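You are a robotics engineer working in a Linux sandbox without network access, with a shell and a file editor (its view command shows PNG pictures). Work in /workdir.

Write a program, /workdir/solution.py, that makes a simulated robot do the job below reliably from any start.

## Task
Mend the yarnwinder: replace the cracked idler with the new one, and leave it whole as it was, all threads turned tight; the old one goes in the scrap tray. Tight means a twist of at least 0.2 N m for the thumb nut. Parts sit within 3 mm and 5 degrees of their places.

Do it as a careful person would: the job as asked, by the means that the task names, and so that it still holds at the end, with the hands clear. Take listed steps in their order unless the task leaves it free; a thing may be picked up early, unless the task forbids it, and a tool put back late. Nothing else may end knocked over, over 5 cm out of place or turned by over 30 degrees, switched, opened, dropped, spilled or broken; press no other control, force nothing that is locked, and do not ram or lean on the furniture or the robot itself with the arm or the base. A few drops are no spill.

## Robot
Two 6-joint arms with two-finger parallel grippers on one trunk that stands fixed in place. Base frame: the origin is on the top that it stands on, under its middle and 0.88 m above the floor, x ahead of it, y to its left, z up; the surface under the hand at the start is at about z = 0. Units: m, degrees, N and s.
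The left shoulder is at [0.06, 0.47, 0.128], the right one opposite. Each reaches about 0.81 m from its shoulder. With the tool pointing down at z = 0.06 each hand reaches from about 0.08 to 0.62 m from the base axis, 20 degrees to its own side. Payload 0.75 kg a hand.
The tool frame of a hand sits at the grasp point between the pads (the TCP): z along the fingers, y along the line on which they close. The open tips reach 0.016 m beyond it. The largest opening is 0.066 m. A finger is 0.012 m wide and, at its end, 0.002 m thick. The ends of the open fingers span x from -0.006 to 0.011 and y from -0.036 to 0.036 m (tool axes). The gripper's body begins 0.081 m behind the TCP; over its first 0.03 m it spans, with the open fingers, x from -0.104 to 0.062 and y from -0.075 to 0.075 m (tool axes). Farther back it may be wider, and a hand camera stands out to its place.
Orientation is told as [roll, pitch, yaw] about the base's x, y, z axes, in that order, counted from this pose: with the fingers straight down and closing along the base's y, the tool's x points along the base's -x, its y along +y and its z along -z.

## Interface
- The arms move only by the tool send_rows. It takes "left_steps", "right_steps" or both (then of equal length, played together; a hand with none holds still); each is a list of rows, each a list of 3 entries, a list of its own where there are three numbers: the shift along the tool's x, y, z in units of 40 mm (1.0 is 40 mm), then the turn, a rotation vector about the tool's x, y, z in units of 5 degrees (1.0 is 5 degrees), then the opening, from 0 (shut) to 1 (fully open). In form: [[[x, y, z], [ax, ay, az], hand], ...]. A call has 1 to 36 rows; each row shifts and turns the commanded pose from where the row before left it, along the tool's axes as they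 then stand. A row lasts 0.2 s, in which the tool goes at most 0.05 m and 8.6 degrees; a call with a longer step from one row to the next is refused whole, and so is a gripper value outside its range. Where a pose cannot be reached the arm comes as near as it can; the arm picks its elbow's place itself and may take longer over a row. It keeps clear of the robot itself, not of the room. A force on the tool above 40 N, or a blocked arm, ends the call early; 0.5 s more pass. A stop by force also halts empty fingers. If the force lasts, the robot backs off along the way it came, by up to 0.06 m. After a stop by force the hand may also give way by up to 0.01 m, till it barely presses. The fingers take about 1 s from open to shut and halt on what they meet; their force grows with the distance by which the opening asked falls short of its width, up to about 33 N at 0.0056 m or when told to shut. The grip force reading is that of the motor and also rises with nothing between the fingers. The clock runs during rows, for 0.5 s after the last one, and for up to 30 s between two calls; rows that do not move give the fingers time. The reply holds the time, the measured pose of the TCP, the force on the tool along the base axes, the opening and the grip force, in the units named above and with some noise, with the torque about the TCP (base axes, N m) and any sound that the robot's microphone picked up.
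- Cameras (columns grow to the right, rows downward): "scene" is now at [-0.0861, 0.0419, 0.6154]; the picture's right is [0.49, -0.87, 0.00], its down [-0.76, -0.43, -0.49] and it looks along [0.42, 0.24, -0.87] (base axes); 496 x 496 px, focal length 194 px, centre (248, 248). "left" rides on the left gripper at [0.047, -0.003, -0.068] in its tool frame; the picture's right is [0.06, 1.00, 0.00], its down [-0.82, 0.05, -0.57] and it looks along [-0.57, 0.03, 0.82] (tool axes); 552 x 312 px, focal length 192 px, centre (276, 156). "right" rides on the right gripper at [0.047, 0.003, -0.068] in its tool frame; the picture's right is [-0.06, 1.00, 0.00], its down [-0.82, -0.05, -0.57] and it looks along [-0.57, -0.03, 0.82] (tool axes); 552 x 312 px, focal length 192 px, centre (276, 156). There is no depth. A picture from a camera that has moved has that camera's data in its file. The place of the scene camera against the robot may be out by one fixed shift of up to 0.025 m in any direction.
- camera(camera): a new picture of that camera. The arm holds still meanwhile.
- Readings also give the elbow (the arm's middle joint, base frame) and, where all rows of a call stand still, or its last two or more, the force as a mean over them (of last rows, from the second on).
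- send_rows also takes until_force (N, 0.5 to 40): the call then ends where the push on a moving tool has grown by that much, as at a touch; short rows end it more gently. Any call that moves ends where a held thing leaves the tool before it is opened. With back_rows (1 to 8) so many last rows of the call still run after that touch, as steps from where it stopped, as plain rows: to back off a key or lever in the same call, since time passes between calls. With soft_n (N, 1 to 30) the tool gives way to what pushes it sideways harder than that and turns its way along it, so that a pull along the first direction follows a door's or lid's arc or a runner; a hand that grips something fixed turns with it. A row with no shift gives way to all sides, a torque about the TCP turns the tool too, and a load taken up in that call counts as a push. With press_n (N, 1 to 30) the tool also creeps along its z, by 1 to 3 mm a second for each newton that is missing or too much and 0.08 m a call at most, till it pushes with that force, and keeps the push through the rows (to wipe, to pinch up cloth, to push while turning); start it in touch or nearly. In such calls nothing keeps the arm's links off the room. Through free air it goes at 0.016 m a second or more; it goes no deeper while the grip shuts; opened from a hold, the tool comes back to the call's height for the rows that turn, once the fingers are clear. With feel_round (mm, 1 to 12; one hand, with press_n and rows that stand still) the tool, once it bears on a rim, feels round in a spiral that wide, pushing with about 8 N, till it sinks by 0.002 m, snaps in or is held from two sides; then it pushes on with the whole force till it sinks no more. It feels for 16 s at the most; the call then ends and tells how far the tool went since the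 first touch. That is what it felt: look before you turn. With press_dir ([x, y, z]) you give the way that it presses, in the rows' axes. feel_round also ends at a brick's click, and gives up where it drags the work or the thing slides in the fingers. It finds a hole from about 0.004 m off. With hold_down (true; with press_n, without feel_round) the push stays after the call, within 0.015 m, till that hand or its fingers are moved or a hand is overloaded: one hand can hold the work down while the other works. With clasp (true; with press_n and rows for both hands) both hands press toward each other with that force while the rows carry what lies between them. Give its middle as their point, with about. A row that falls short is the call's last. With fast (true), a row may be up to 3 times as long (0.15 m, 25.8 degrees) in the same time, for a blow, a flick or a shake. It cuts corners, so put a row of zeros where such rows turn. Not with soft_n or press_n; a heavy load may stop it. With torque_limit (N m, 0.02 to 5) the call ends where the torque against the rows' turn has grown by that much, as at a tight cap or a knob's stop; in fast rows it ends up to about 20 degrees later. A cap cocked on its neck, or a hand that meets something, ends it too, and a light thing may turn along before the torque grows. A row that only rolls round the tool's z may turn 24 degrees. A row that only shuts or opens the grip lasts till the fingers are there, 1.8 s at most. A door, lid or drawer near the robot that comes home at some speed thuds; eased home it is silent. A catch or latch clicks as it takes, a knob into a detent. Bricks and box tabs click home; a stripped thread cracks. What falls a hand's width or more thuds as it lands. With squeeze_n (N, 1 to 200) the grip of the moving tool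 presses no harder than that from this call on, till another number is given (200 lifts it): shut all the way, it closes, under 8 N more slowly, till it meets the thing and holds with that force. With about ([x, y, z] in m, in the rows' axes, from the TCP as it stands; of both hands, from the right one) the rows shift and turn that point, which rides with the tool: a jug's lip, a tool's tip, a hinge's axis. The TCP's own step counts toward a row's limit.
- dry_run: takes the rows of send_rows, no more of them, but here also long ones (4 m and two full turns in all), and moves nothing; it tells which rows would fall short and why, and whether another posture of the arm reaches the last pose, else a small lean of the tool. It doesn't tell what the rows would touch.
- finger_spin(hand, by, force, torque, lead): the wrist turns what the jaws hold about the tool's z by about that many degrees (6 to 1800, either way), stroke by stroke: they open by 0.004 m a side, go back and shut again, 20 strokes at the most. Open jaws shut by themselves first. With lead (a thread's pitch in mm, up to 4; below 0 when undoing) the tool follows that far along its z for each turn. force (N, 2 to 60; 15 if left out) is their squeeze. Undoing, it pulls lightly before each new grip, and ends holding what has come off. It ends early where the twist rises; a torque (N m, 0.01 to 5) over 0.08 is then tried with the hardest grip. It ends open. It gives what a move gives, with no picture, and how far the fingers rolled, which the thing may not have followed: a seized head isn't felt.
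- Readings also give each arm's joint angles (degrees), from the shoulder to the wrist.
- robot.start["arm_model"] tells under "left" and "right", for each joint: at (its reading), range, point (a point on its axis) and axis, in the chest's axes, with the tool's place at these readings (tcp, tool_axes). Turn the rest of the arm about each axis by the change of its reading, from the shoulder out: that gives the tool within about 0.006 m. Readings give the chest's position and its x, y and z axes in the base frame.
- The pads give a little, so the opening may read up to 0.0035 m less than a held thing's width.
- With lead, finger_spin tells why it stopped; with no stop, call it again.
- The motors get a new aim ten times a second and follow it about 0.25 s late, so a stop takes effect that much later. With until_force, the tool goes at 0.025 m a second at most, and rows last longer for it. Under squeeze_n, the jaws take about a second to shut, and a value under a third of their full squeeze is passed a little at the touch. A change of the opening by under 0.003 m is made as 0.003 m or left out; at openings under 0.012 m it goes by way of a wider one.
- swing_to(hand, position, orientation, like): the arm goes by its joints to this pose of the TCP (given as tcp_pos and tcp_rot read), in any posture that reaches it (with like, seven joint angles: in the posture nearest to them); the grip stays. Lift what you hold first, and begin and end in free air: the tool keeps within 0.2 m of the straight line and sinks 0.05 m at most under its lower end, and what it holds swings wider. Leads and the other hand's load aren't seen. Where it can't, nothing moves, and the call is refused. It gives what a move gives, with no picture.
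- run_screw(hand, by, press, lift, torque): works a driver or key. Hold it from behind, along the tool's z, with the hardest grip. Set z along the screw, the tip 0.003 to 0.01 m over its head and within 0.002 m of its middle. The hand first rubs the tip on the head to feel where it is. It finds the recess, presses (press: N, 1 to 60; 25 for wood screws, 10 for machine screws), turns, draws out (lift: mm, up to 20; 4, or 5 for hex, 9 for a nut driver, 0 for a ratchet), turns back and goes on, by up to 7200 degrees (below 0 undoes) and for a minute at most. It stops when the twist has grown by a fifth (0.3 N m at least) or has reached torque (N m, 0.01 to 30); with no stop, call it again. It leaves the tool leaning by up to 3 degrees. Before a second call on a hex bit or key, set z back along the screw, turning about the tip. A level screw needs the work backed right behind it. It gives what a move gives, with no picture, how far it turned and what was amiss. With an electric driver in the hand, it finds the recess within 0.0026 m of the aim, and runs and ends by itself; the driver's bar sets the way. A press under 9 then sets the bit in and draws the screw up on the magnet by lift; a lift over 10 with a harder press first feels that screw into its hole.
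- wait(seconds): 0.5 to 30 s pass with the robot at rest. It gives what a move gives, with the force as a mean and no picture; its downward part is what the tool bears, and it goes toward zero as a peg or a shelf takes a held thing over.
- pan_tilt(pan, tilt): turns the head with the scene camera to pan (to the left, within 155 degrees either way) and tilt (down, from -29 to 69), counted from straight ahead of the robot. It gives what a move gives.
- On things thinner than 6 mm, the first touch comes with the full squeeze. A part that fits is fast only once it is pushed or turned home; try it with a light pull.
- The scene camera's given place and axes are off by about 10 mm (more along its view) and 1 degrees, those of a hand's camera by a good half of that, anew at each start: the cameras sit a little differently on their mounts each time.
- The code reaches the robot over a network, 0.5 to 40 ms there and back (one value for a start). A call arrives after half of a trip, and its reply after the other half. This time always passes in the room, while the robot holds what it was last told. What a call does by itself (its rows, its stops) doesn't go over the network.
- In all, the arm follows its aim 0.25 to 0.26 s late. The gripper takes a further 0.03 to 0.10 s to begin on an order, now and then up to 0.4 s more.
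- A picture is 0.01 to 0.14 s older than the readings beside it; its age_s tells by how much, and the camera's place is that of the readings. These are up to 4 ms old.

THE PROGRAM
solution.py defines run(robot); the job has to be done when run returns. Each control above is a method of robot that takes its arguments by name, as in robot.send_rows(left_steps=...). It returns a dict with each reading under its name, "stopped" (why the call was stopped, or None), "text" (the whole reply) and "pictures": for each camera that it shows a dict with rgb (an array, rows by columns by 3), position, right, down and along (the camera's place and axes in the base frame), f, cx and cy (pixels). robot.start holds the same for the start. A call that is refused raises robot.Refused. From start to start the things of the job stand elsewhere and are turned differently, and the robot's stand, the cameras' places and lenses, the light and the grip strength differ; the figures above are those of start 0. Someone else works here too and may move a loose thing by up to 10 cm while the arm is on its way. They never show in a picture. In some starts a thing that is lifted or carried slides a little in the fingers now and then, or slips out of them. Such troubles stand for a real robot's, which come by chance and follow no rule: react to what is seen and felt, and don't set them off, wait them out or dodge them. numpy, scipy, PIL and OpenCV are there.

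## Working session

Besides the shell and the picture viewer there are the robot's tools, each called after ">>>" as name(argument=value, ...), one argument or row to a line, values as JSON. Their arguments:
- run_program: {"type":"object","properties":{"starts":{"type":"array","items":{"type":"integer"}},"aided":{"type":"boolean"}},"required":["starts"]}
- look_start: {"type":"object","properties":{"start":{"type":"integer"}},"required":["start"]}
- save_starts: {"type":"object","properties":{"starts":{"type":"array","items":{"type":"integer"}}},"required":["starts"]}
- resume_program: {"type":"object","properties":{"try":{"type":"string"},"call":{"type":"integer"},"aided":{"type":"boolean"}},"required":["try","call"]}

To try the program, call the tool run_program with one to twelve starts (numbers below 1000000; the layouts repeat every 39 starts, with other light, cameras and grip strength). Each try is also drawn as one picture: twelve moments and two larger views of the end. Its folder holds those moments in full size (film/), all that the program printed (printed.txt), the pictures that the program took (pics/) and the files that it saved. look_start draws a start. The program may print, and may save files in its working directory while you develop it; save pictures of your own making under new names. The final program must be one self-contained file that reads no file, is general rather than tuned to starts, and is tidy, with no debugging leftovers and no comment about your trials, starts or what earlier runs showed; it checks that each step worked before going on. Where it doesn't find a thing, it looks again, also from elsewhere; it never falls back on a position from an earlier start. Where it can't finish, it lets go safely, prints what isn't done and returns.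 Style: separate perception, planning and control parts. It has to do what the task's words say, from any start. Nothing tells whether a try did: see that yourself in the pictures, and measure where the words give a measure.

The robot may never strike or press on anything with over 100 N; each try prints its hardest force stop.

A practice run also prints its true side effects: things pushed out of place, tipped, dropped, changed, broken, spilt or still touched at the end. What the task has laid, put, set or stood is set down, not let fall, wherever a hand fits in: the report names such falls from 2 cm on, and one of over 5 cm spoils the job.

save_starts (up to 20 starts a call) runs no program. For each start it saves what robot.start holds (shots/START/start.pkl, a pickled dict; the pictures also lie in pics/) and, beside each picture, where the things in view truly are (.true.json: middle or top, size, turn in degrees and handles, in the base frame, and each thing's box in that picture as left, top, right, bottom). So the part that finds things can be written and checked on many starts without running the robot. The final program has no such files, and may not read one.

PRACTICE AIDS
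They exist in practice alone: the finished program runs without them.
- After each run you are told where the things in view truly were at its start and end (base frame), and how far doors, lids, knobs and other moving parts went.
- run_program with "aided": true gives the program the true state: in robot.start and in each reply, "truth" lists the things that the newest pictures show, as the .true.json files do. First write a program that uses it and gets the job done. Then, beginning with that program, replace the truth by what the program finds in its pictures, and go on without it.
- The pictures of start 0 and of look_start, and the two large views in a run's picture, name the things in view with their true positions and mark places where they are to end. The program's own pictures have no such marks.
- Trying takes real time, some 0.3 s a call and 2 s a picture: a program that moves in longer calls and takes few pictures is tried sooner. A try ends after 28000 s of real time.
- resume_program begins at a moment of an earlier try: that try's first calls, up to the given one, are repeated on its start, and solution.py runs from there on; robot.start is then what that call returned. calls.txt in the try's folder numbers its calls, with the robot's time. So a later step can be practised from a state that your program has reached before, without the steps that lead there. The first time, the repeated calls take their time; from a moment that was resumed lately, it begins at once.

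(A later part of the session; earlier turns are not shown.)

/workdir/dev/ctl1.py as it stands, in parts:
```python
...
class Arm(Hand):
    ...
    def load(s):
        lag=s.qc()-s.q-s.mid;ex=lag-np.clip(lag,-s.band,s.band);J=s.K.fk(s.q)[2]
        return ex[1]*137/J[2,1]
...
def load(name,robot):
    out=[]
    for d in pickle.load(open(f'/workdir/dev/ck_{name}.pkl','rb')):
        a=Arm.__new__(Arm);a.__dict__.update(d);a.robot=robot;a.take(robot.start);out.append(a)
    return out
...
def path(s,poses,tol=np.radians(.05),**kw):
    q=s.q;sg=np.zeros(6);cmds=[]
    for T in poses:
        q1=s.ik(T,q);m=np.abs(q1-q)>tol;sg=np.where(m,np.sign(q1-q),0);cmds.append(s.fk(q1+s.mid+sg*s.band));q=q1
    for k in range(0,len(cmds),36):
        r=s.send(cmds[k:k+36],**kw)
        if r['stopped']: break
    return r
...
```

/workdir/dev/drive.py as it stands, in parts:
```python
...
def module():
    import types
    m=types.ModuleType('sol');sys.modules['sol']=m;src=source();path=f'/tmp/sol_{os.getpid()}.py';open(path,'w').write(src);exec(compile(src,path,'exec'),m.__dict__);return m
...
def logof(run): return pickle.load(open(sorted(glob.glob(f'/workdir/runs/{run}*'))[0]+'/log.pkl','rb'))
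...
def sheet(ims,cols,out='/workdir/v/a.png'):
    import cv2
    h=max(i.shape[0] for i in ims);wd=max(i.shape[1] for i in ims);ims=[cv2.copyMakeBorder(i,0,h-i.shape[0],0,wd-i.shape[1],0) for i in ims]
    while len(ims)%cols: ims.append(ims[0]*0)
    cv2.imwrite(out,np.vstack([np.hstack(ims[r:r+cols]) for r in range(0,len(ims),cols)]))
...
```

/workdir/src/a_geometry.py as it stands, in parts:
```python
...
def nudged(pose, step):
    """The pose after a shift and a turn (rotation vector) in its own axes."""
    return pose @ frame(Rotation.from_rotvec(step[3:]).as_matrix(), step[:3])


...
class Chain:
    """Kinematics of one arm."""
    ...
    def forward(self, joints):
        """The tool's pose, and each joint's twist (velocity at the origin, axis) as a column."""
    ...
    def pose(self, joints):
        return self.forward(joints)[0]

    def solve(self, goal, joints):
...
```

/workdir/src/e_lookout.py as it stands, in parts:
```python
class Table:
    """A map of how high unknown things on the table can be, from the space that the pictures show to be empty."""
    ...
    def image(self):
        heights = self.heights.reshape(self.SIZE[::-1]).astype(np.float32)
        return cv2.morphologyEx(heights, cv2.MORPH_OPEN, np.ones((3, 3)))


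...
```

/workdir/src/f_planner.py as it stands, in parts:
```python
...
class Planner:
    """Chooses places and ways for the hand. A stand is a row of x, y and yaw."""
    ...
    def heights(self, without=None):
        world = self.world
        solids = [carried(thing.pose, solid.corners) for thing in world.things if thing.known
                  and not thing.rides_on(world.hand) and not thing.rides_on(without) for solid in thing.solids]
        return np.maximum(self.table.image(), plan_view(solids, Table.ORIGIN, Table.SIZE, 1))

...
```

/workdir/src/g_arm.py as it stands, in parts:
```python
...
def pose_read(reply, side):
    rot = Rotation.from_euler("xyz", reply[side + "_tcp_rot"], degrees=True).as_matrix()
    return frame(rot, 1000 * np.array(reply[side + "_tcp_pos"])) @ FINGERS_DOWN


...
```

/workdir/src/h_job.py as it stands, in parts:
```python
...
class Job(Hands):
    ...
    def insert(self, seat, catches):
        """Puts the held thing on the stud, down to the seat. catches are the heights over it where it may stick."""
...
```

View /workdir/v/a.png

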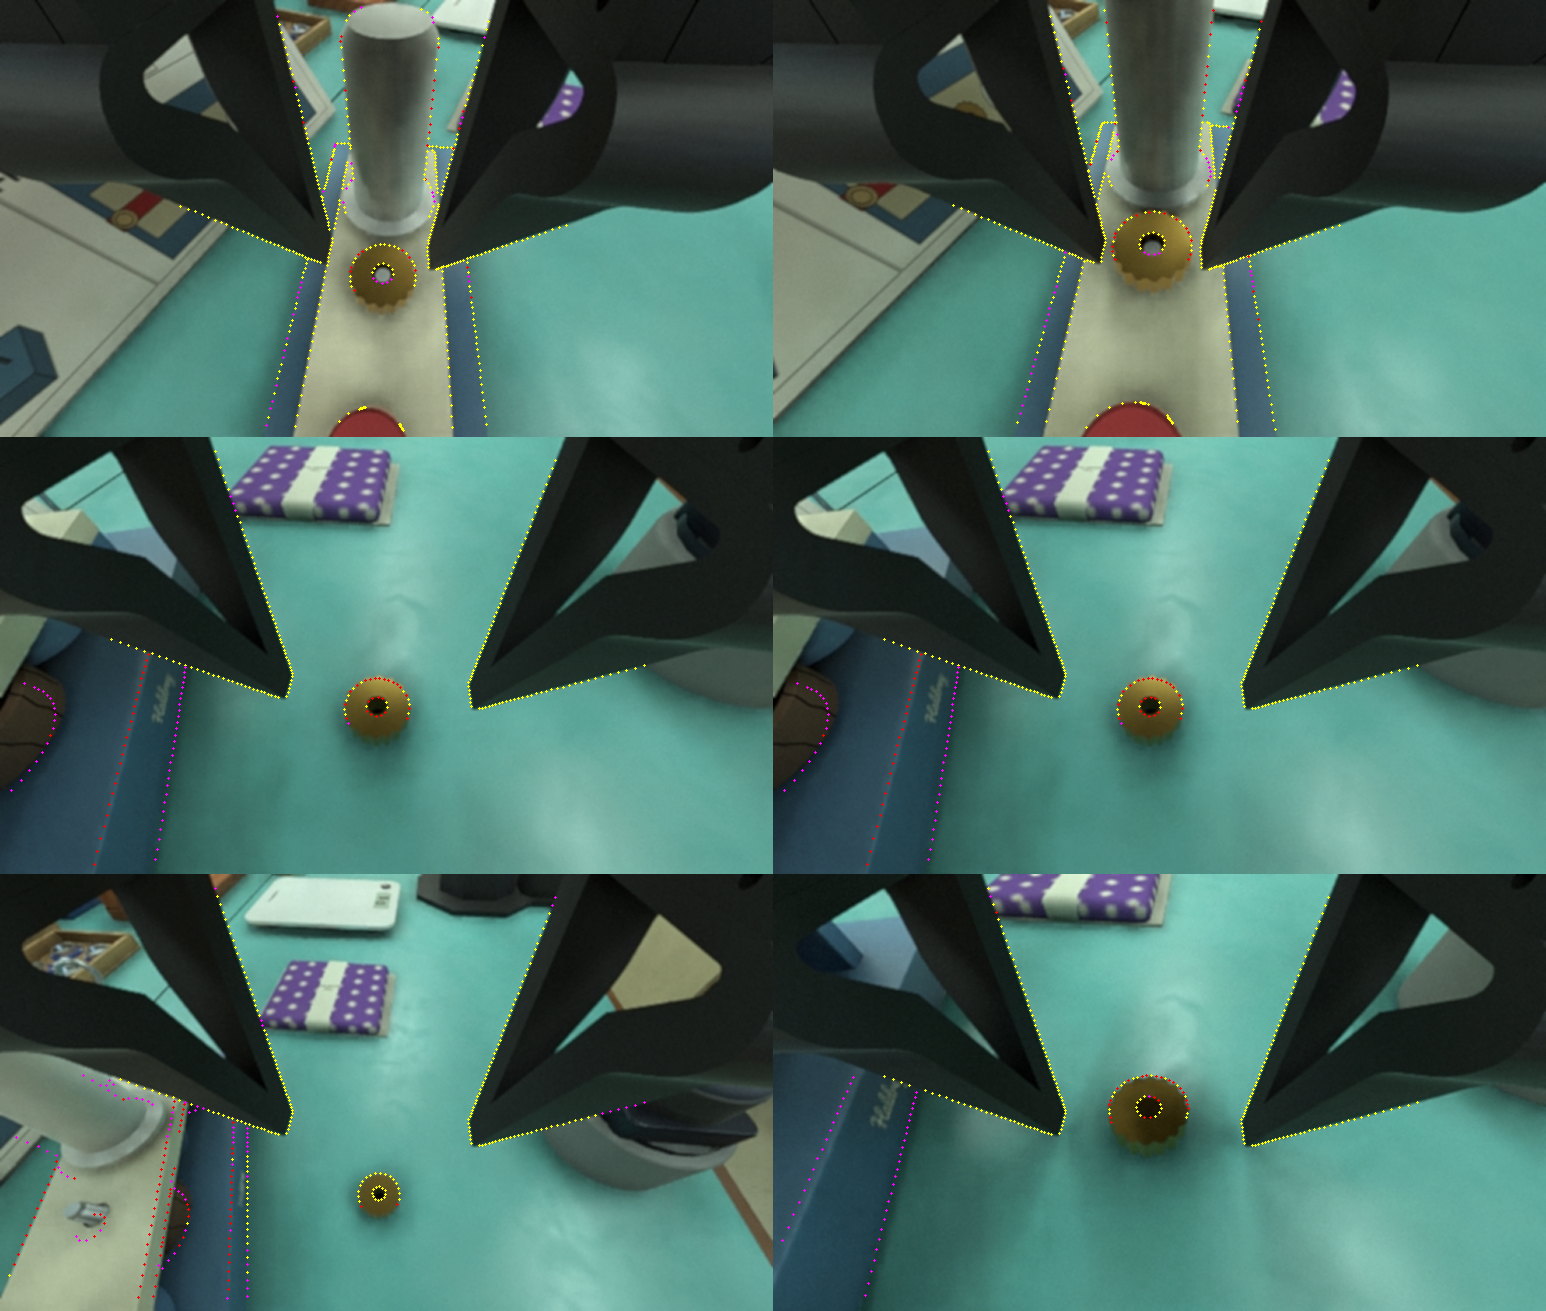

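```bash
cd /workdir; python3 - <<'E'
import sys,glob; sys.path.insert(0,'/workdir/dev')
from drive import *
import cv2
S=module();log=logof('029_start0')
ims=[]
for k in (33,62,98,103,107,130):
    im=log[k][2]['pictures']['left']['rgb'][::-1,::-1,::-1][120:230,215:335];ims.append(cv2.resize(np.clip(im*1.5,0,255).astype(np.uint8),None,fx=4,fy=4,interpolation=cv2.INTER_CUBIC))
ck=pickle.load(open(glob.glob('runs/029_start0/ck_remove_nut*')[0],'rb'));pl=S.Planner(ck['world'],ck['table'])
for h in (ck['table'].heights.reshape(S.Table.SIZE[::-1]),ck['table'].image(),pl.heights()):
    ims.append(cv2.resize(cv2.applyColorMap(h.T[::-1,::-1].astype(np.uint8),cv2.COLORMAP_JET),(480,366),interpolation=cv2.INTER_NEAREST))
sheet(ims,3)
E
```

```text
(no output)
```

View /workdir/v/a.png

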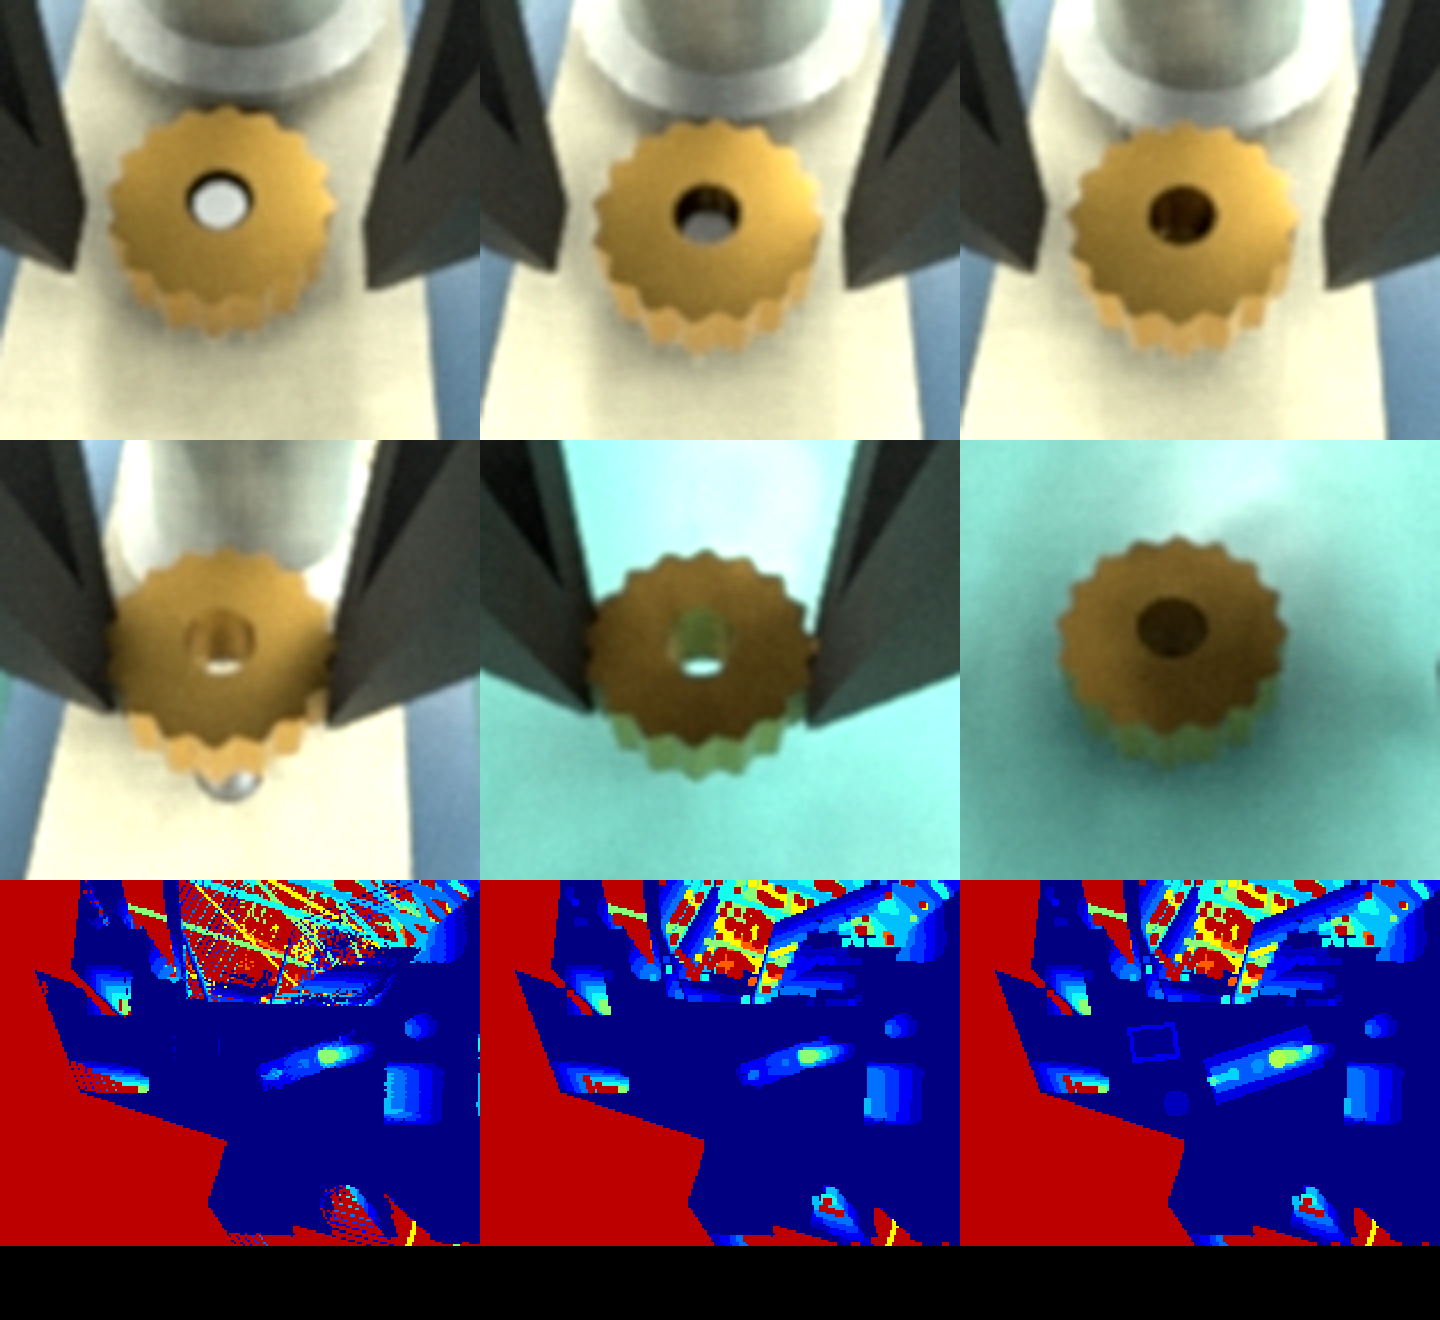

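```bash
cd /workdir; cat > t6.py <<'E'
import sys,glob; sys.path.insert(0,'/workdir/dev')
from drive import *
S=module()
def lags(run):
    log=logof(run);st=log[0][2];ch=S.Chain(st['arm_model']['left'],st['chest position']);out=[]
    J=lambda r:ch.solve(S.pose_read(r,'left'),np.radians(r['left_joint angles'])[S.Chain.JOINTS])
    q=J(st);aim=ch.pose(q)
    for k,(n,kw,r) in enumerate(log):
        if n=='swing_to' and kw['hand']=='left': aim=S.pose_read({'left_tcp_rot':kw['orientation'],'left_tcp_pos':kw['position']},'left')
        elif n=='send_rows':
            for s,t,o in kw['left_steps']: aim=S.nudged(aim,np.r_[np.array(s)*40,np.radians(np.array(t)*5)])
        else: continue
        q1=J(r)
        if r['stopped']: aim=ch.pose(q1)
        out.append(dict(k=k,q=q1,dq=np.degrees(q1-q),lag=np.degrees(ch.solve(aim,q1)-q1),n=len(kw.get('left_steps',[])),w=r['left_width'],p=ch.pose(q1)[:3,3],ch=ch));q=q1
    return out
if __name__=='__main__':
  for d in lags(sys.argv[1]):
    if int(sys.argv[2])<=d['k']<int(sys.argv[3]): print(d['k'],d['n'],d['p'].round(),'dq',d['dq'][[0,1,2,4]],'lag',d['lag'])
E
python3 t6.py 029_start0 0 56;python3 t6.py 029_start0 114 146
```

```text
1 0 [307. 163. 259.] dq [ 32.82  16.28 -17.52   1.49] lag [ 0.43 -0.13 -0.93 -0.14  0.27 -0.29]
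2 1 [306. 163. 265.] dq [ 0.18  0.1  -1.33  1.1 ] lag [ 0.02 -1.23 -1.24 -0.2   0.56  0.08]
3 1 [305. 161. 270.] dq [ 0.33 -0.03 -0.79  0.34] lag [ 0.05  0.02 -1.08 -0.05  0.36 -0.36]
4 1 [305. 160. 266.] dq [ 0.03  0.02  0.75 -0.64] lag [-0.25 -1.17  0.56  0.13 -0.72 -0.36]
6 9 [281. 134. 217.] dq [  3.2    0.03   9.47 -10.42] lag [-0.05 -1.47 -0.2   0.18 -0.18  0.09]
8 16 [285. 133. 220.] dq [-0.31 -0.06 -0.58 -0.31] lag [-0.09 -2.   -0.54  0.14 -0.17 -0.3 ]
10 8 [258. 199. 171.] dq [ -2.84 -12.02  24.25 -12.11] lag [-0.11 -2.04  0.41  0.19 -0.35  0.26]
12 9 [259. 200. 271.] dq [ -0.38  -0.83 -18.36  19.11] lag [ 0.13  0.05 -1.08  0.08  0.44 -0.02]
13 12 [355. 350. 273.] dq [-31.45  -3.55   3.54  -0.32] lag [-0.28  0.03 -0.92 -0.04  0.46  0.06]
14 8 [355. 352. 181.] dq [ -0.38   0.69  16.95 -17.21] lag [ 0.07 -0.23  0.22  0.09 -0.26  0.03]
16 8 [356. 352. 273.] dq [ -0.1   -0.59 -17.02  17.15] lag [ 0.07 -0.11 -0.78 -0.03  0.41 -0.02]
17 14 [208. 291. 272.] dq [ 27.66 -16.38  14.88   1.13] lag [ 0.62 -0.97 -0.2  -0.02  0.35  0.79]
18 8 [208. 287. 179.] dq [  0.67   1.01  17.16 -17.62] lag [ 0.04  0.35 -0.31 -0.14  0.01  0.2 ]
20 2 [208. 288. 195.] dq [-0.04 -1.   -2.34  2.68] lag [ 0.08 -1.02 -1.33  0.03  0.44  0.08]
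21 15 [298.  97. 191.] dq [  7.93  40.4  -44.4    5.05] lag [ 0.49  0.14 -1.55 -0.05  0.63  0.08]
22 2 [297.  96. 177.] dq [ 0.33  0.26  2.33 -2.66] lag [ 0.23 -0.2  -0.1  -0.   -0.15  0.22]
24 4 [297.  96. 176.] dq [ 0.   -0.03  0.24 -0.09] lag [ 0.23 -0.17 -0.35 -0.08 -0.06  0.23]
25 1 [297.  97. 174.] dq [-0.07 -0.01  0.49 -0.48] lag [ 0.15 -1.8  -0.38  0.02 -0.01  0.2 ]
26 1 [298.  97. 175.] dq [-0.15 -0.04 -0.13 -0.09] lag [ 0.02 -1.66 -1.61 -0.06  0.64  0.23]
27 7 [300.  95. 102.] dq [  0.11   3.53   8.83 -12.07] lag [ 0.17 -0.5   0.47  0.06 -0.52  0.27]
29 1 [299.  95.  97.] dq [ 0.   -0.03  1.02 -1.18] lag [ 0.09 -2.37  0.14  0.15 -0.09  0.17]
30 1 [299.  96.  97.] dq [ 0.02 -0.03  0.07  0.06] lag [ 0.07 -2.61  0.25  0.05  0.37 -0.06]
31 1 [298.  96.  99.] dq [-0.02 -0.22  0.06  0.16] lag [ 0.09 -2.66  0.33  0.06 -0.05 -0.05]
32 4 [298.  97.  81.] dq [ 0.01  0.54  2.82 -3.95] lag [ 0.08  0.   -0.26 -0.07 -0.01  0.22]
34 1 [299.  95.  82.] dq [ 0.03  0.44 -0.9   0.33] lag [ 0.1  -0.21 -0.79 -0.07  0.2   0.23]
35 1 [298.  96.  79.] dq [ 0.01  0.09  0.44 -0.22] lag [ 0.09 -0.2   0.11  0.   -0.08  0.16]
36 1 [298.  96.  79.] dq [-0.01 -0.04  0.11 -0.07] lag [ 0.09 -1.19 -0.53  0.01  0.2   0.06]
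37 1 [298.  96.  79.] dq [-0.   -0.01  0.   -0.03] lag [ 0.1  -1.18 -0.54 -0.13  0.22 -0.18]
38 36 [298.  96.  79.] dq [-0.04 -0.02 -0.06  0.12] lag [ 0.14 -1.16 -0.48 -0.05  0.1  -0.78]
39 36 [299.  96.  80.] dq [-0.01  0.   -0.17  0.06] lag [ 0.14 -1.16 -0.31 -0.03  0.04 -0.28]
40 36 [299.  96.  80.] dq [-0.06 -0.03  0.03 -0.1 ] lag [ 0.21 -1.13 -0.34 -0.08  0.14 -0.5 ]
41 1 [299.  96.  80.] dq [ 0.   -0.01  0.02  0.12] lag [ 0.2  -1.13 -0.37 -0.03  0.02  0.78]
43 1 [298.  97.  80.] dq [ 0.14 -0.04  0.05  0.21] lag [ 0.16 -0.15 -1.15  0.02  0.35  0.31]
44 1 [299.  96.  81.] dq [-0.03  0.17 -0.53  0.36] lag [ 0.06 -0.32 -0.61  0.03 -0.27  0.32]
45 1 [299.  96.  82.] dq [-0.   -0.01 -0.01  0.02] lag [ 0.08 -1.23 -0.41  0.01  0.11  0.16]
46 1 [299.  96.  82.] dq [-0.03 -0.01 -0.   -0.02] lag [ 0.12 -1.21 -0.42 -0.04  0.13 -0.08]
47 36 [299.  96.  82.] dq [-0.03 -0.04  0.06 -0.06] lag [ 0.14 -1.18 -0.47 -0.02  0.19 -0.76]
48 36 [299.  96.  82.] dq [ 0.03 -0.09 -0.03  0.09] lag [ 0.12 -1.09 -0.44  0.06  0.1  -0.43]
49 36 [300.  95.  83.] dq [-0.05  0.03 -0.08 -0.14] lag [ 0.17 -1.12 -0.36 -0.04  0.24 -0.63]
50 1 [299.  95.  83.] dq [ 0.03 -0.02  0.03  0.02] lag [ 0.14 -1.11 -0.39 -0.07  0.22  0.86]
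52 1 [298.  97.  78.] dq [ 0.04  0.03  0.83 -0.6 ] lag [ 0.08 -1.28 -0.38 -0.11  0.35  0.32]
53 1 [299.  96.  82.] dq [-0.04 -0.02 -0.81  0.73] lag [ 0.11 -1.25 -0.95  0.01  0.12  0.32]
54 1 [298.  97.  80.] dq [-0.01 -0.05  0.58 -0.41] lag [ 0.12 -1.2  -0.24  0.02 -0.02  0.35]
55 1 [299.  96.  82.] dq [-0.03 -0.   -0.43  0.45] lag [ 0.15 -1.2  -1.08 -0.08  0.06  0.49]
114 4 [164.  63.  80.] dq [-0.01 -2.73 -2.4   5.03] lag [ 0.07 -1.8  -1.09  0.07  0.27 -0.13]
115 4 [162.  64. 122.] dq [ 0.2  -2.89 -4.34  7.22] lag [-0.12 -1.93 -1.39  0.07  0.66 -0.37]
116 1 [163.  63. 126.] dq [-0.12 -0.13 -0.44  0.35] lag [-0.26  0.21 -1.28 -0.02  0.42 -0.26]
117 1 [163.  63. 126.] dq [-0.01  0.03 -0.07  0.04] lag [-0.29  0.18 -0.69 -0.02  0.14 -0.35]
119 4 [163.  63. 126.] dq [-0.03  0.02  0.01 -0.03] lag [-0.26  0.16 -0.7  -0.02  0.17 -0.32]
120 1 [163.  62. 126.] dq [ 0.06  0.18 -0.37  0.47] lag [-0.02  0.07 -1.14  0.06  0.26  0.02]
121 1 [163.  63. 126.] dq [-0.1  -0.02  0.01  0.14] lag [-0.31 -0.87  0.04 -0.02 -0.41 -0.4 ]
122 7 [165.  64.  49.] dq [ -0.14   5.44   7.8  -13.3 ] lag [-0.21  0.18 -0.25 -0.22 -0.16  0.02]
124 1 [164.  62.  44.] dq [ 0.2   0.62  0.02 -0.58] lag [-0.   -0.08 -0.72 -0.1  -0.06  0.05]
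125 1 [164.  64.  45.] dq [ 0.06 -0.11  0.1   0.3 ] lag [-0.32 -2.   -0.82  0.1   0.16 -0.26]
126 1 [165.  61.  47.] dq [-0.02 -0.01 -0.54 -0.05] lag [-0.3  -1.99 -0.84  0.19 -0.29 -0.13]
127 1 [165.  61.  47.] dq [-0.06 -0.    0.16 -0.15] lag [-0.24 -1.99  0.11  0.06 -0.14 -0.06]
128 1 [165.  62.  46.] dq [-0.06  0.01  0.18  0.03] lag [-0.18 -2.    0.11 -0.    0.07  0.14]
129 4 [165.  64.  23.] dq [-0.03  2.04  1.67 -3.31] lag [-0.02  0.   -0.06 -0.16 -0.44  0.25]
131 4 [164.  64.  52.] dq [-0.02 -2.66 -2.    4.72] lag [ 0.01 -2.12 -1.12 -0.12  0.47 -0.03]
132 7 [162.  65. 123.] dq [ 0.2  -5.63 -6.35 11.39] lag [ 0.06 -1.78 -1.39 -0.12  0.55  0.28]
133 1 [164.  63. 125.] dq [-0.22  0.27 -0.72  0.37] lag [-0.1   0.22 -1.28 -0.02  0.37 -0.09]
134 1 [164.  62. 124.] dq [-0.01  0.16 -0.1   0.04] lag [ 0.04  0.15 -0.63 -0.    0.08 -0.  ]
136 4 [164.  62. 124.] dq [ 0.    0.03 -0.   -0.03] lag [ 0.03  0.12 -0.63 -0.    0.11 -0.  ]
137 1 [165.  62. 125.] dq [-0.03  0.01 -0.19  0.09] lag [ 0.02 -0.76 -1.14 -0.03  0.35  0.1 ]
138 1 [164.  63. 123.] dq [ 0.05  0.06  0.3  -0.18] lag [-0.1  -1.9  -0.15  0.02 -0.03  0.08]
139 7 [166.  64.  46.] dq [ -0.23   5.48   7.76 -13.27] lag [ 0.   -0.02 -0.56 -0.17  0.45  0.41]
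141 4 [166.  63.  25.] dq [ 0.1   2.16  1.1  -3.3 ] lag [ 0.25  0.1  -0.21 -0.32 -0.24  0.6 ]
143 4 [165.  63.  53.] dq [ 0.16 -2.8  -1.77  4.48] lag [-0.17 -1.86 -1.66  0.07  0.83 -0.29]
144 6 [163.  63. 124.] dq [ 0.24 -4.98 -7.07 12.26] lag [-0.06 -1.79 -1.41  0.04  0.34 -0.22]
145 1 [164.  65. 121.] dq [-0.29 -0.04  0.67 -0.49] lag [-0.11 -0.85 -0.89  0.18  0.28 -0.19]
```

```bash
cd /workdir; cat plot.py; python3 - <<'E'
import sys; sys.path.insert(0,'.')
from t6 import *
import cv2
D=lags('029_start0');ims=[]
for j in (0,1,2,4):
    im=np.full((330,750,3),255,np.uint8);q=np.degrees([d['q'][j] for d in D]);lo,hi=q.min(),q.max()
    for y in (-2,-1,0,1): cv2.line(im,(0,int(110-y*80)),(750,int(110-y*80)),(200,200,200))
    for d,x in zip(D,q):
        if abs(d['dq'][j])>.12 and d['n']<30: cv2.circle(im,(int(20+(x-lo)/(hi-lo)*710),int(110-d['lag'][j]*80)),2 if d['n']==1 else 4,(0,0,255) if d['dq'][j]>0 else (255,0,0),-1 if d['n']==1 else 1)
    cv2.putText(im,f'J{j+1} {lo:.0f}..{hi:.0f}',(5,15),0,.5,0);ims.append(im)
sheet(ims,2)
E
```

```text
import cv2,numpy as np
def panel(curves,w=600,h=300,title=''):
    im=np.full((h,w,3),255,np.uint8);X=np.concatenate([c[0] for c in curves]);Y=np.concatenate([c[1] for c in curves])
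    x0,x1,y0,y1=X.min(),X.max()+1e-9,Y.min(),Y.max()+1e-9
    f=lambda x,y:(int(45+(x-x0)/(x1-x0)*(w-55)),int(h-20-(y-y0)/(y1-y0)*(h-40)))
    for t in np.linspace(0,1,5):
        y=y0+t*(y1-y0);x=x0+t*(x1-x0);cv2.line(im,f(x0,y),f(x1,y),(220,)*3);cv2.putText(im,'%.2f'%y,(0,f(x0,y)[1]),0,.4,(0,0,0));cv2.putText(im,'%.1f'%x,(f(x,y0)[0]-20,h-4),0,.4,(0,0,0))
    for (x,y),col in zip(curves,[(200,0,0),(0,0,220),(0,150,0),(0,150,200),(150,0,150),(0,0,0)]*5):
        P=[f(a,b) for a,b in zip(x,y)];cv2.polylines(im,[np.array(P)],False,col,1,cv2.LINE_AA)
        for p in P: cv2.circle(im,p,2,col,-1)
    cv2.putText(im,title,(50,14),0,.5,(0,0,0));return im
def grid(ims,cols,out='v/a.png'):
    while len(ims)%cols: ims.append(ims[0]*0+255)
    cv2.imwrite(out,np.vstack([np.hstack(ims[r:r+cols]) for r in range(0,len(ims),cols)]))
```

View /workdir/v/a.png

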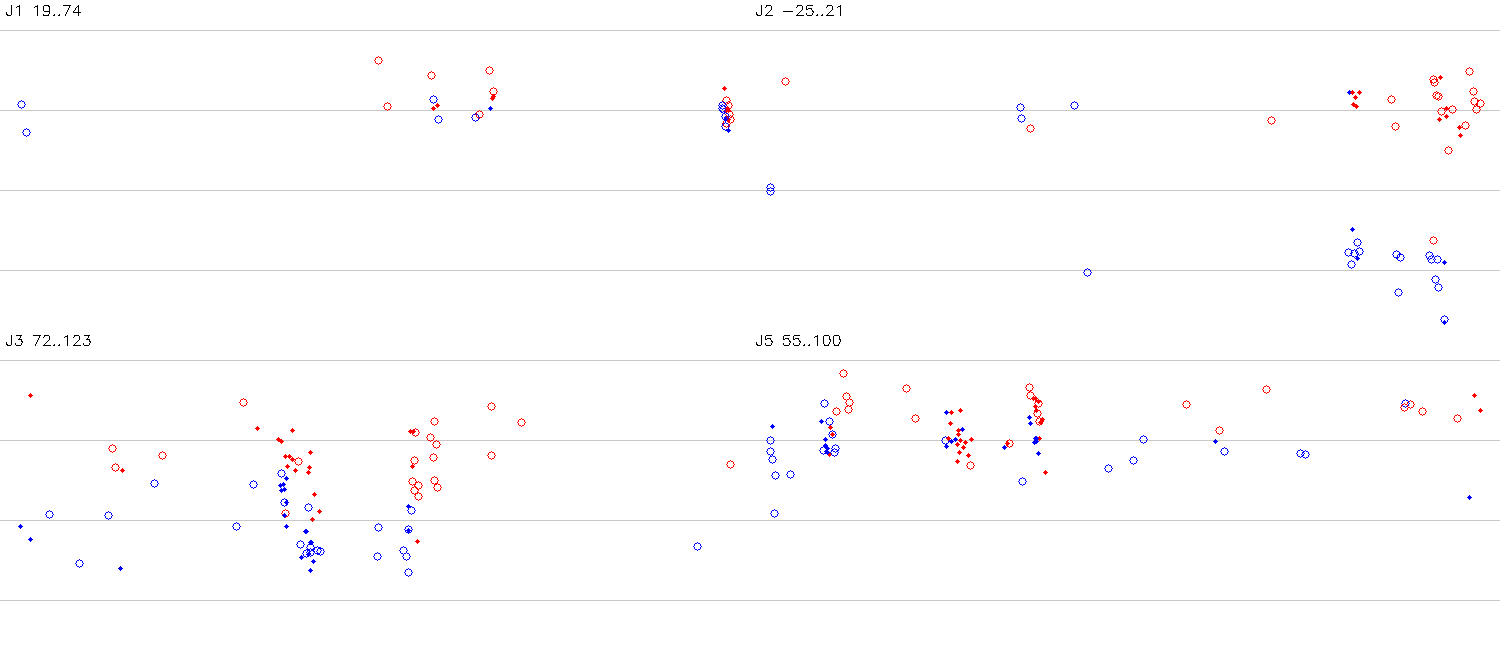

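```bash
cd /workdir; python3 - <<'E'
import sys; sys.path.insert(0,'.')
import t6
from t6 import *
N=S.nudged
def a(p,s): return N(p,s)
def b(p,s): return N(N(p,np.r_[0,0,0,s[3:]]),np.r_[s[:3],0,0,0])
def c(p,s): return N(N(p,np.r_[0,0,0,s[3:]/2]),np.r_[s[:3],s[3:]/2])
for f in (a,b,c):
    S.nudged=f;D=lags('029_start0');o=[]
    for j in range(6):
        for g in(1,-1):
            v=[d['lag'][j] for d in D if g*d['dq'][j]>.3 and d['n']<30]
            o.append(f'{np.mean(v):.2f}±{np.std(v):.2f}' if v else '-')
    print(f.__name__,*o)
S.nudged=N
log=logof('029_start0')
for k in (143,):
    print(np.array([np.r_[np.array(s)*40,np.array(t)*5] for s,t,o in log[k][1]['left_steps']]));print(log[k][2]['text'])
for k in range(138,148): print(k,log[k][0],log[k][2].get('clock'),log[k][2].get('left_joint angles'),log[k][2].get('left_tcp_pos'),log[k][2].get('left_ft_force'),list(log[k][2].keys())[:6])
E
```

```text
a 0.22±0.23 -0.03±0.13 -0.00±0.41 -1.57±0.75 -0.23±0.36 -1.17±0.30 -0.00±0.10 -0.03±0.06 0.32±0.25 -0.08±0.31 0.33±0.37 -0.12±0.32
b 2.38±1.61 1.59±1.37 -2.34±1.04 -3.87±1.72 2.45±1.39 1.60±1.51 -0.13±0.19 -0.20±0.12 -0.42±0.52 -0.91±0.55 3.43±0.83 2.81±1.25
c 1.29±0.84 0.77±0.70 -1.20±0.56 -2.75±1.17 1.16±0.67 0.27±0.74 -0.06±0.15 -0.11±0.09 -0.08±0.36 -0.52±0.37 1.86±0.50 1.33±0.70
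[[ -8.72   1.13 -27.    -0.18  -2.48   0.24]
 [ -0.3   -0.55  -7.53   0.04  -0.01   0.07]
 [ -0.3   -0.55  -7.53   0.04  -0.01   0.07]
 [ -0.3   -0.55  -7.53   0.04  -0.01   0.07]]
clock: 321.1
left_tcp_pos: [0.1647, 0.0626, 0.0535]
left_tcp_rot: [-3.0, -2.5, -85.8]
left_ft_force: [0.3, 1.1, -9.1]
left_torque: [-0.34, -0.17, -0.03]
left_width: 0.0659
left_grasp_force: 0.0
left_joint angles: [74.0, 18.1, 0.0, 100.2, 4.0, 60.0, -13.9]
left_elbow: [0.1011, 0.3258, 0.3949]
right_tcp_pos: [0.3007, -0.4695, 0.3257]
right_tcp_rot: [-0.3, 0.4, -0.1]
right_ft_force: [0.5, 0.3, -0.2]
right_torque: [-0.01, -0.01, 0.0]
right_width: 0.0659
right_grasp_force: 0.1
right_joint angles: [0.3, -19.2, 0.0, 90.8, -0.3, 108.9, 0.3]
right_elbow: [0.0181, -0.4701, 0.4308]
left joints allow a turn about the tool's z of: [160.0, -190.0]
chest position: [0.0001, 0.0002, 0.1281]
chest axes: [[1.0, 0.0, 0.0], [0.0, 1.0, 0.0], [0.0, 0.0, 1.0]]
head pan, tilt: [29.5, 61.0]
138 send_rows 316.3 [73.9, 13.2, 0.0, 93.1, 3.8, 72.1, -14.0] [0.1642, 0.0625, 0.1229] [4.9, -16.7, 2.5] ['stopped', 'text', 'clock', 'left_tcp_pos', 'left_tcp_rot', 'left_ft_force']
139 send_rows 318.2 [73.7, 18.8, 0.0, 100.7, 4.0, 58.9, -14.3] [0.1663, 0.0638, 0.0458] [0.9, -3.6, 6.3] ['stopped', 'text', 'clock', 'left_tcp_pos', 'left_tcp_rot', 'left_ft_force']
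140 camera None None None None ['stopped', 'text', 'taken', 'truth', 'pictures']
141 send_rows 319.6 [73.8, 20.9, 0.0, 101.9, 4.0, 55.5, -14.3] [0.1663, 0.0626, 0.0252] [1.6, -3.1, 6.7] ['stopped', 'text', 'clock', 'left_tcp_pos', 'left_tcp_rot', 'left_ft_force']
142 camera None None None None ['stopped', 'text', 'taken', 'truth', 'pictures']
143 send_rows 321.1 [74.0, 18.1, 0.0, 100.2, 4.0, 60.0, -13.9] [0.1647, 0.0626, 0.0535] [0.3, 1.1, -9.1] ['stopped', 'text', 'clock', 'left_tcp_pos', 'left_tcp_rot', 'left_ft_force']
144 send_rows 322.8 [74.2, 13.1, 0.0, 93.1, 3.7, 72.3, -13.3] [0.1626, 0.0628, 0.1238] [1.2, 1.3, -8.6] ['stopped', 'text', 'clock', 'left_tcp_pos', 'left_tcp_rot', 'left_ft_force']
145 send_rows 323.5 [73.9, 13.1, 0.0, 93.7, 3.8, 71.8, -13.7] [0.1639, 0.0648, 0.1207] [2.9, -14.1, 4.4] ['stopped', 'text', 'clock', 'left_tcp_pos', 'left_tcp_rot', 'left_ft_force']
146 send_rows 324.2 [73.9, 13.1, 0.0, 93.3, 3.7, 72.0, -14.1] [0.1646, 0.0635, 0.123] [-1.9, 7.7, -6.3] ['stopped', 'text', 'clock', 'left_tcp_pos', 'left_tcp_rot', 'left_ft_force']
147 camera None None None None ['stopped', 'text', 'taken', 'truth', 'pictures']
```

```bash
cd /workdir; python3 - <<'E'
import sys; sys.path.insert(0,'.')
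from t6 import *
log=logof('029_start0');D=lags('029_start0')
T=[];L=[]
for d in D:
    r=log[d['k']][2];P,tw=d['ch'].forward(d['q']);F=np.array(r['left_ft_force']);M=np.array(r['left_torque'])*1000+np.cross(P[:3,3],F)
    d['tau']=-tw.T@np.r_[F,M]/1000;d['tw']=tw;T.append(d['tau']);L.append(d['lag'])
T=np.array(T);L=np.array(L);K=[]
for j in range(6):
    p=np.polyfit(T[:,j],L[:,j],1);K.append(p);print(j,p,57.3/p[0],np.std(L[:,j]-np.polyval(p,T[:,j])))
K=np.array(K);prev=0
for d in D:
    if 20<=d['k']<56 or 114<=d['k']<147:
        e=np.radians(d['lag']-d['tau']/137*57.3*[1,1,1,0,0,0])*[1,1,1,0,0,0];w=d['p']+[0,0,200];v=(d['tw'][:3]+np.cross(d['tw'][3:].T,w).T)@e
        st=np.array([s for s,t,o in log[d['k']][1]['left_steps']])*40
        print(d['k'],d['n'],'tau',d['tau'],'e',v.round(1),'sum',np.linalg.norm(st,axis=1).sum().round(1),st[-1].round(1))
E
```

```text
0 [0.09 0.05] 619.9353750662524 0.15720160026927107
1 [ 0.21 -0.83] 274.2497694634283 0.6873198229982302
2 [ 0.11 -0.57] 512.7825850169094 0.32937999924948863
3 [ 0.12 -0.01] 478.720131652236 0.10071498413050829
4 [-0.05  0.1 ] -1152.2908792119345 0.26187304670393374
5 [2.67 0.01] 21.437379161398894 0.33680211234052043
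20 2 tau [ 0.13 -1.79 -2.01  0.24  0.57  0.03] e [-0.8  0.7  3.7] sum 27.4 [ 0.1 -0.5 -7. ]
21 15 tau [-0.07 -1.93 -6.04  0.25 -3.48 -0.03] e [ -1.   -5.6 -12.5] sum 214.2 [-13.9  -0.1   0.6]
22 2 tau [ 0.29  2.06  2.51  0.12  0.61 -0.  ] e [-3.   3.  14.3] sum 28.4 [-0.5  1.6 22.7]
24 4 tau [0.64 2.   2.   0.23 0.38 0.03] e [-1.9  3.4 14. ] sum 0.0 [0. 0. 0.]
25 1 tau [-0.21  0.23  4.34 -0.15  3.05  0.  ] e [-5.5  4.9 26.2] sum 10.5 [  1.5  -0.2 -10.4]
26 1 tau [-0.69 -3.02 -3.18 -0.06 -0.92 -0.01] e [-2.9  0.   4.6] sum 7.6 [-3.2  2.4 -6.4]
27 7 tau [0.47 2.67 2.83 0.15 0.54 0.04] e [-2.   3.3 16.2] sum 92.4 [ 0.4  0.7 10.3]
29 1 tau [0.74 0.49 4.71 0.31 2.93 0.02] e [-1.2  4.7 29.2] sum 11.3 [ -0.3  -0.8 -11.3]
30 1 tau [ 0.25 -0.    5.06  0.07  3.99  0.03] e [-2.4  4.  29.6] sum 2.9 [ 2.6 -0.2 -1.2]
31 1 tau [ 0.25 -0.02  4.53  0.09  3.59  0.04] e [-2.9  4.5 28.4] sum 1.5 [-0.3 -0.  -1.4]
32 4 tau [ 0.23  2.53  2.71  0.08  0.5  -0.01] e [ 0.   0.2 15.1] sum 35.5 [0.3 0.3 5.2]
34 1 tau [-0.44 -1.06 -5.59  0.07 -3.24  0.07] e [-3.1  0.7 -9.6] sum 7.6 [-5.7  0.7 -5.1]
35 1 tau [0.61 2.59 2.47 0.13 0.34 0.02] e [ 0.2  2.  14.5] sum 9.3 [ 5.8 -1.   7.2]
36 1 tau [ 0.05 -1.1  -0.8   0.17  0.11  0.06] e [-1.3  1.   6.6] sum 11.1 [ -3.3   0.  -10.6]
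37 1 tau [-0.08 -0.7   0.29  0.07  0.53  0.02] e [-1.4  0.3 10.1] sum 0.0 [0. 0. 0.]
38 36 tau [ 0.21 -0.68 -0.7   0.07 -0.03  0.  ] e [-1.4  1.4  7.7] sum 0.0 [0. 0. 0.]
39 36 tau [-0.62 -1.2  -1.98 -0.06 -0.58  0.02] e [-4.2  0.6  2.6] sum 0.0 [0. 0. 0.]
40 36 tau [ 0.38  1.24  3.95 -0.09  1.98 -0.06] e [-0.6  0.3 22.8] sum 0.0 [0. 0. 0.]
41 1 tau [-0.24 -0.76 -0.15 -0.18  0.35 -0.04] e [-2.9  0.   7.8] sum 0.0 [0. 0. 0.]
43 1 tau [ 0.13 -1.53 -5.16  0.22 -2.73  0.04] e [-1.1  0.1 -8.8] sum 4.0 [-1.3 -0.5  3.7]
44 1 tau [-0.52 -1.54 -5.39  0.06 -3.    0.04] e [ -3.1   0.7 -10.7] sum 1.4 [-0.7  1.2 -0.1]
45 1 tau [-0.44 -0.88 -1.05 -0.08 -0.16 -0.  ] e [-3.1  0.8  6.5] sum 6.3 [ 1.4 -0.8 -6.1]
46 1 tau [-0.25  0.39  2.84 -0.13  1.76  0.02] e [-1.8 -0.4 18.7] sum 0.0 [0. 0. 0.]
47 36 tau [ 0.4  -0.28  0.47  0.09  0.4  -0.04] e [-0.7  1.4 11.5] sum 0.0 [0. 0. 0.]
48 36 tau [-0.11  0.07  1.3   0.02  0.62  0.04] e [-1.7  0.3 13.6] sum 0.0 [0. 0. 0.]
49 36 tau [0.55 0.23 1.57 0.23 1.1  0.01] e [-0.4  1.4 14.6] sum 0.0 [0. 0. 0.]
50 1 tau [-0.18  0.21  0.53 -0.09  0.46  0.04] e [-2.6  0.8 12.3] sum 0.0 [0. 0. 0.]
52 1 tau [ 0.19  1.26  4.19 -0.02  2.14  0.03] e [-0.3  0.5 24.5] sum 4.2 [3.  0.2 2.9]
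53 1 tau [-0.73 -2.97 -4.79 -0.03 -1.84  0.02] e [-3.9 -0.1 -5.2] sum 8.9 [-5.9  0.2 -6.7]
54 1 tau [-0.03  0.68  4.1  -0.02  2.31  0.03] e [-1.  -0.4 21.1] sum 8.0 [ 5.2 -0.5  6.1]
55 1 tau [-0.47 -3.11 -4.15  0.1  -1.31  0.08] e [-2.8 -0.6 -4. ] sum 8.0 [-5.1  0.5 -6.1]
114 4 tau [ 0.51 -3.38 -2.3   0.26  0.23  0.01] e [0.8 1.  3.5] sum 29.3 [-0.3 -0.6 -7.5]
115 4 tau [ 0.69 -3.41 -2.35  0.29  0.27  0.01] e [2.6 1.8 5.8] sum 44.9 [ -0.4  -0.8 -10.9]
116 1 tau [-0.75 -1.58 -5.59 -0.08 -2.95 -0.  ] e [  0.   -1.5 -11.9] sum 13.4 [-0.   2.8 13.1]
117 1 tau [ 0.05  0.24 -1.53 -0.08 -1.17 -0.06] e [ 2.3  0.2 -0.3] sum 3.2 [1.9 0.1 2.6]
119 4 tau [ 0.03  0.58 -1.25 -0.09 -1.14 -0.04] e [1.9 0.5 1.5] sum 0.0 [0. 0. 0.]
120 1 tau [ 0.1  -1.16 -5.28  0.11 -2.87 -0.02] e [ 0.5 -0.3 -9.6] sum 4.6 [-2.5 -2.1 -3.2]
121 1 tau [-0.55  0.22  0.47 -0.34  0.46 -0.04] e [-0.3  3.1  7.9] sum 5.0 [ 4.3  2.  -1.3]
122 7 tau [-0.37  2.66  2.56 -0.28  0.33  0.02] e [ 0.8 -1.2 13. ] sum 83.6 [ 0.5  0.7 10.9]
124 1 tau [ 0.6   0.39 -1.48  0.14 -1.43 -0.04] e [1.8 0.7 2.3] sum 4.8 [-4.3 -2.   0.8]
125 1 tau [ 0.54 -3.   -1.27  0.29  0.72  0.01] e [3.6 1.7 6.8] sum 15.1 [ -1.3   1.  -15. ]
126 1 tau [ 0.01 -3.2  -2.77  0.24 -0.71  0.05] e [1.6 2.6 3.3] sum 5.7 [-5.1  0.6 -2.5]
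127 1 tau [-0.35  0.45  4.99 -0.3   3.06 -0.02] e [ 0.8 -0.3 25.3] sum 8.4 [ 6.9 -0.8  4.8]
128 1 tau [-0.2  -0.66  3.83 -0.1   3.13  0.01] e [ 0.8 -0.1 19.6] sum 2.1 [ 1.9 -0.4  0.8]
129 4 tau [0.11 2.6  2.39 0.07 0.25 0.08] e [ 0.8 -1.  12.7] sum 36.3 [0.3 0.4 5.4]
131 4 tau [ 0.36 -3.88 -2.76  0.29  0.07 -0.01] e [0.7 1.4 3.5] sum 49.8 [-0.2 -0.6 -7.5]
132 7 tau [-0.37 -3.4  -2.5   0.02  0.16 -0.  ] e [-1.7  0.3  4.4] sum 71.0 [ -0.4  -0.7 -10.3]
133 1 tau [-0.44 -1.55 -5.34 -0.09 -2.79  0.  ] e [ -0.1  -1.7 -11.3] sum 14.1 [-0.9  3.5 13.6]
134 1 tau [ 0.39  0.86 -0.21  0.1  -0.87  0.02] e [0.9 0.2 4.3] sum 4.1 [ 1.8 -1.1  3.5]
136 4 tau [-0.09  1.13 -0.31 -0.11 -1.06  0.01] e [-0.6  0.3  5.1] sum 0.0 [0. 0. 0.]
137 1 tau [-0.07 -2.6  -4.8   0.29 -1.87  0.03] e [-0.4  0.  -6.9] sum 10.3 [ -2.6   0.2 -10. ]
138 1 tau [ 0.22  0.75  5.28 -0.08  3.1   0.01] e [ 0.2  4.3 28.4] sum 4.6 [ 4.3 -0.5 -1.6]
139 7 tau [-0.05  2.59  2.6  -0.1   0.41  0.01] e [ 0.4 -1.9 15.8] sum 89.2 [ 0.5  0.8 10.7]
141 4 tau [0.23 2.78 2.57 0.13 0.33 0.07] e [-0.6 -2.1 13.6] sum 23.3 [0.1 0.1 5.5]
143 4 tau [ 0.21 -3.53 -2.42  0.28  0.13  0.05] e [ 2.  -0.2  5.9] sum 51.1 [-0.3 -0.6 -7.5]
144 6 tau [ 0.64 -3.22 -2.4   0.3   0.17  0.  ] e [2.1 1.5 5.3] sum 69.3 [ -0.4  -0.8 -11.8]
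145 1 tau [-0.31  1.56  5.01 -0.24  2.5  -0.  ] e [-0.3  0.5 26.2] sum 13.4 [ 4.9  1.5 12.3]
146 1 tau [ 0.1  -2.25 -3.67  0.15 -1.18 -0.04] e [ 0.1 -0.2 -0.7] sum 6.7 [-3.9 -0.2 -5.4]
```

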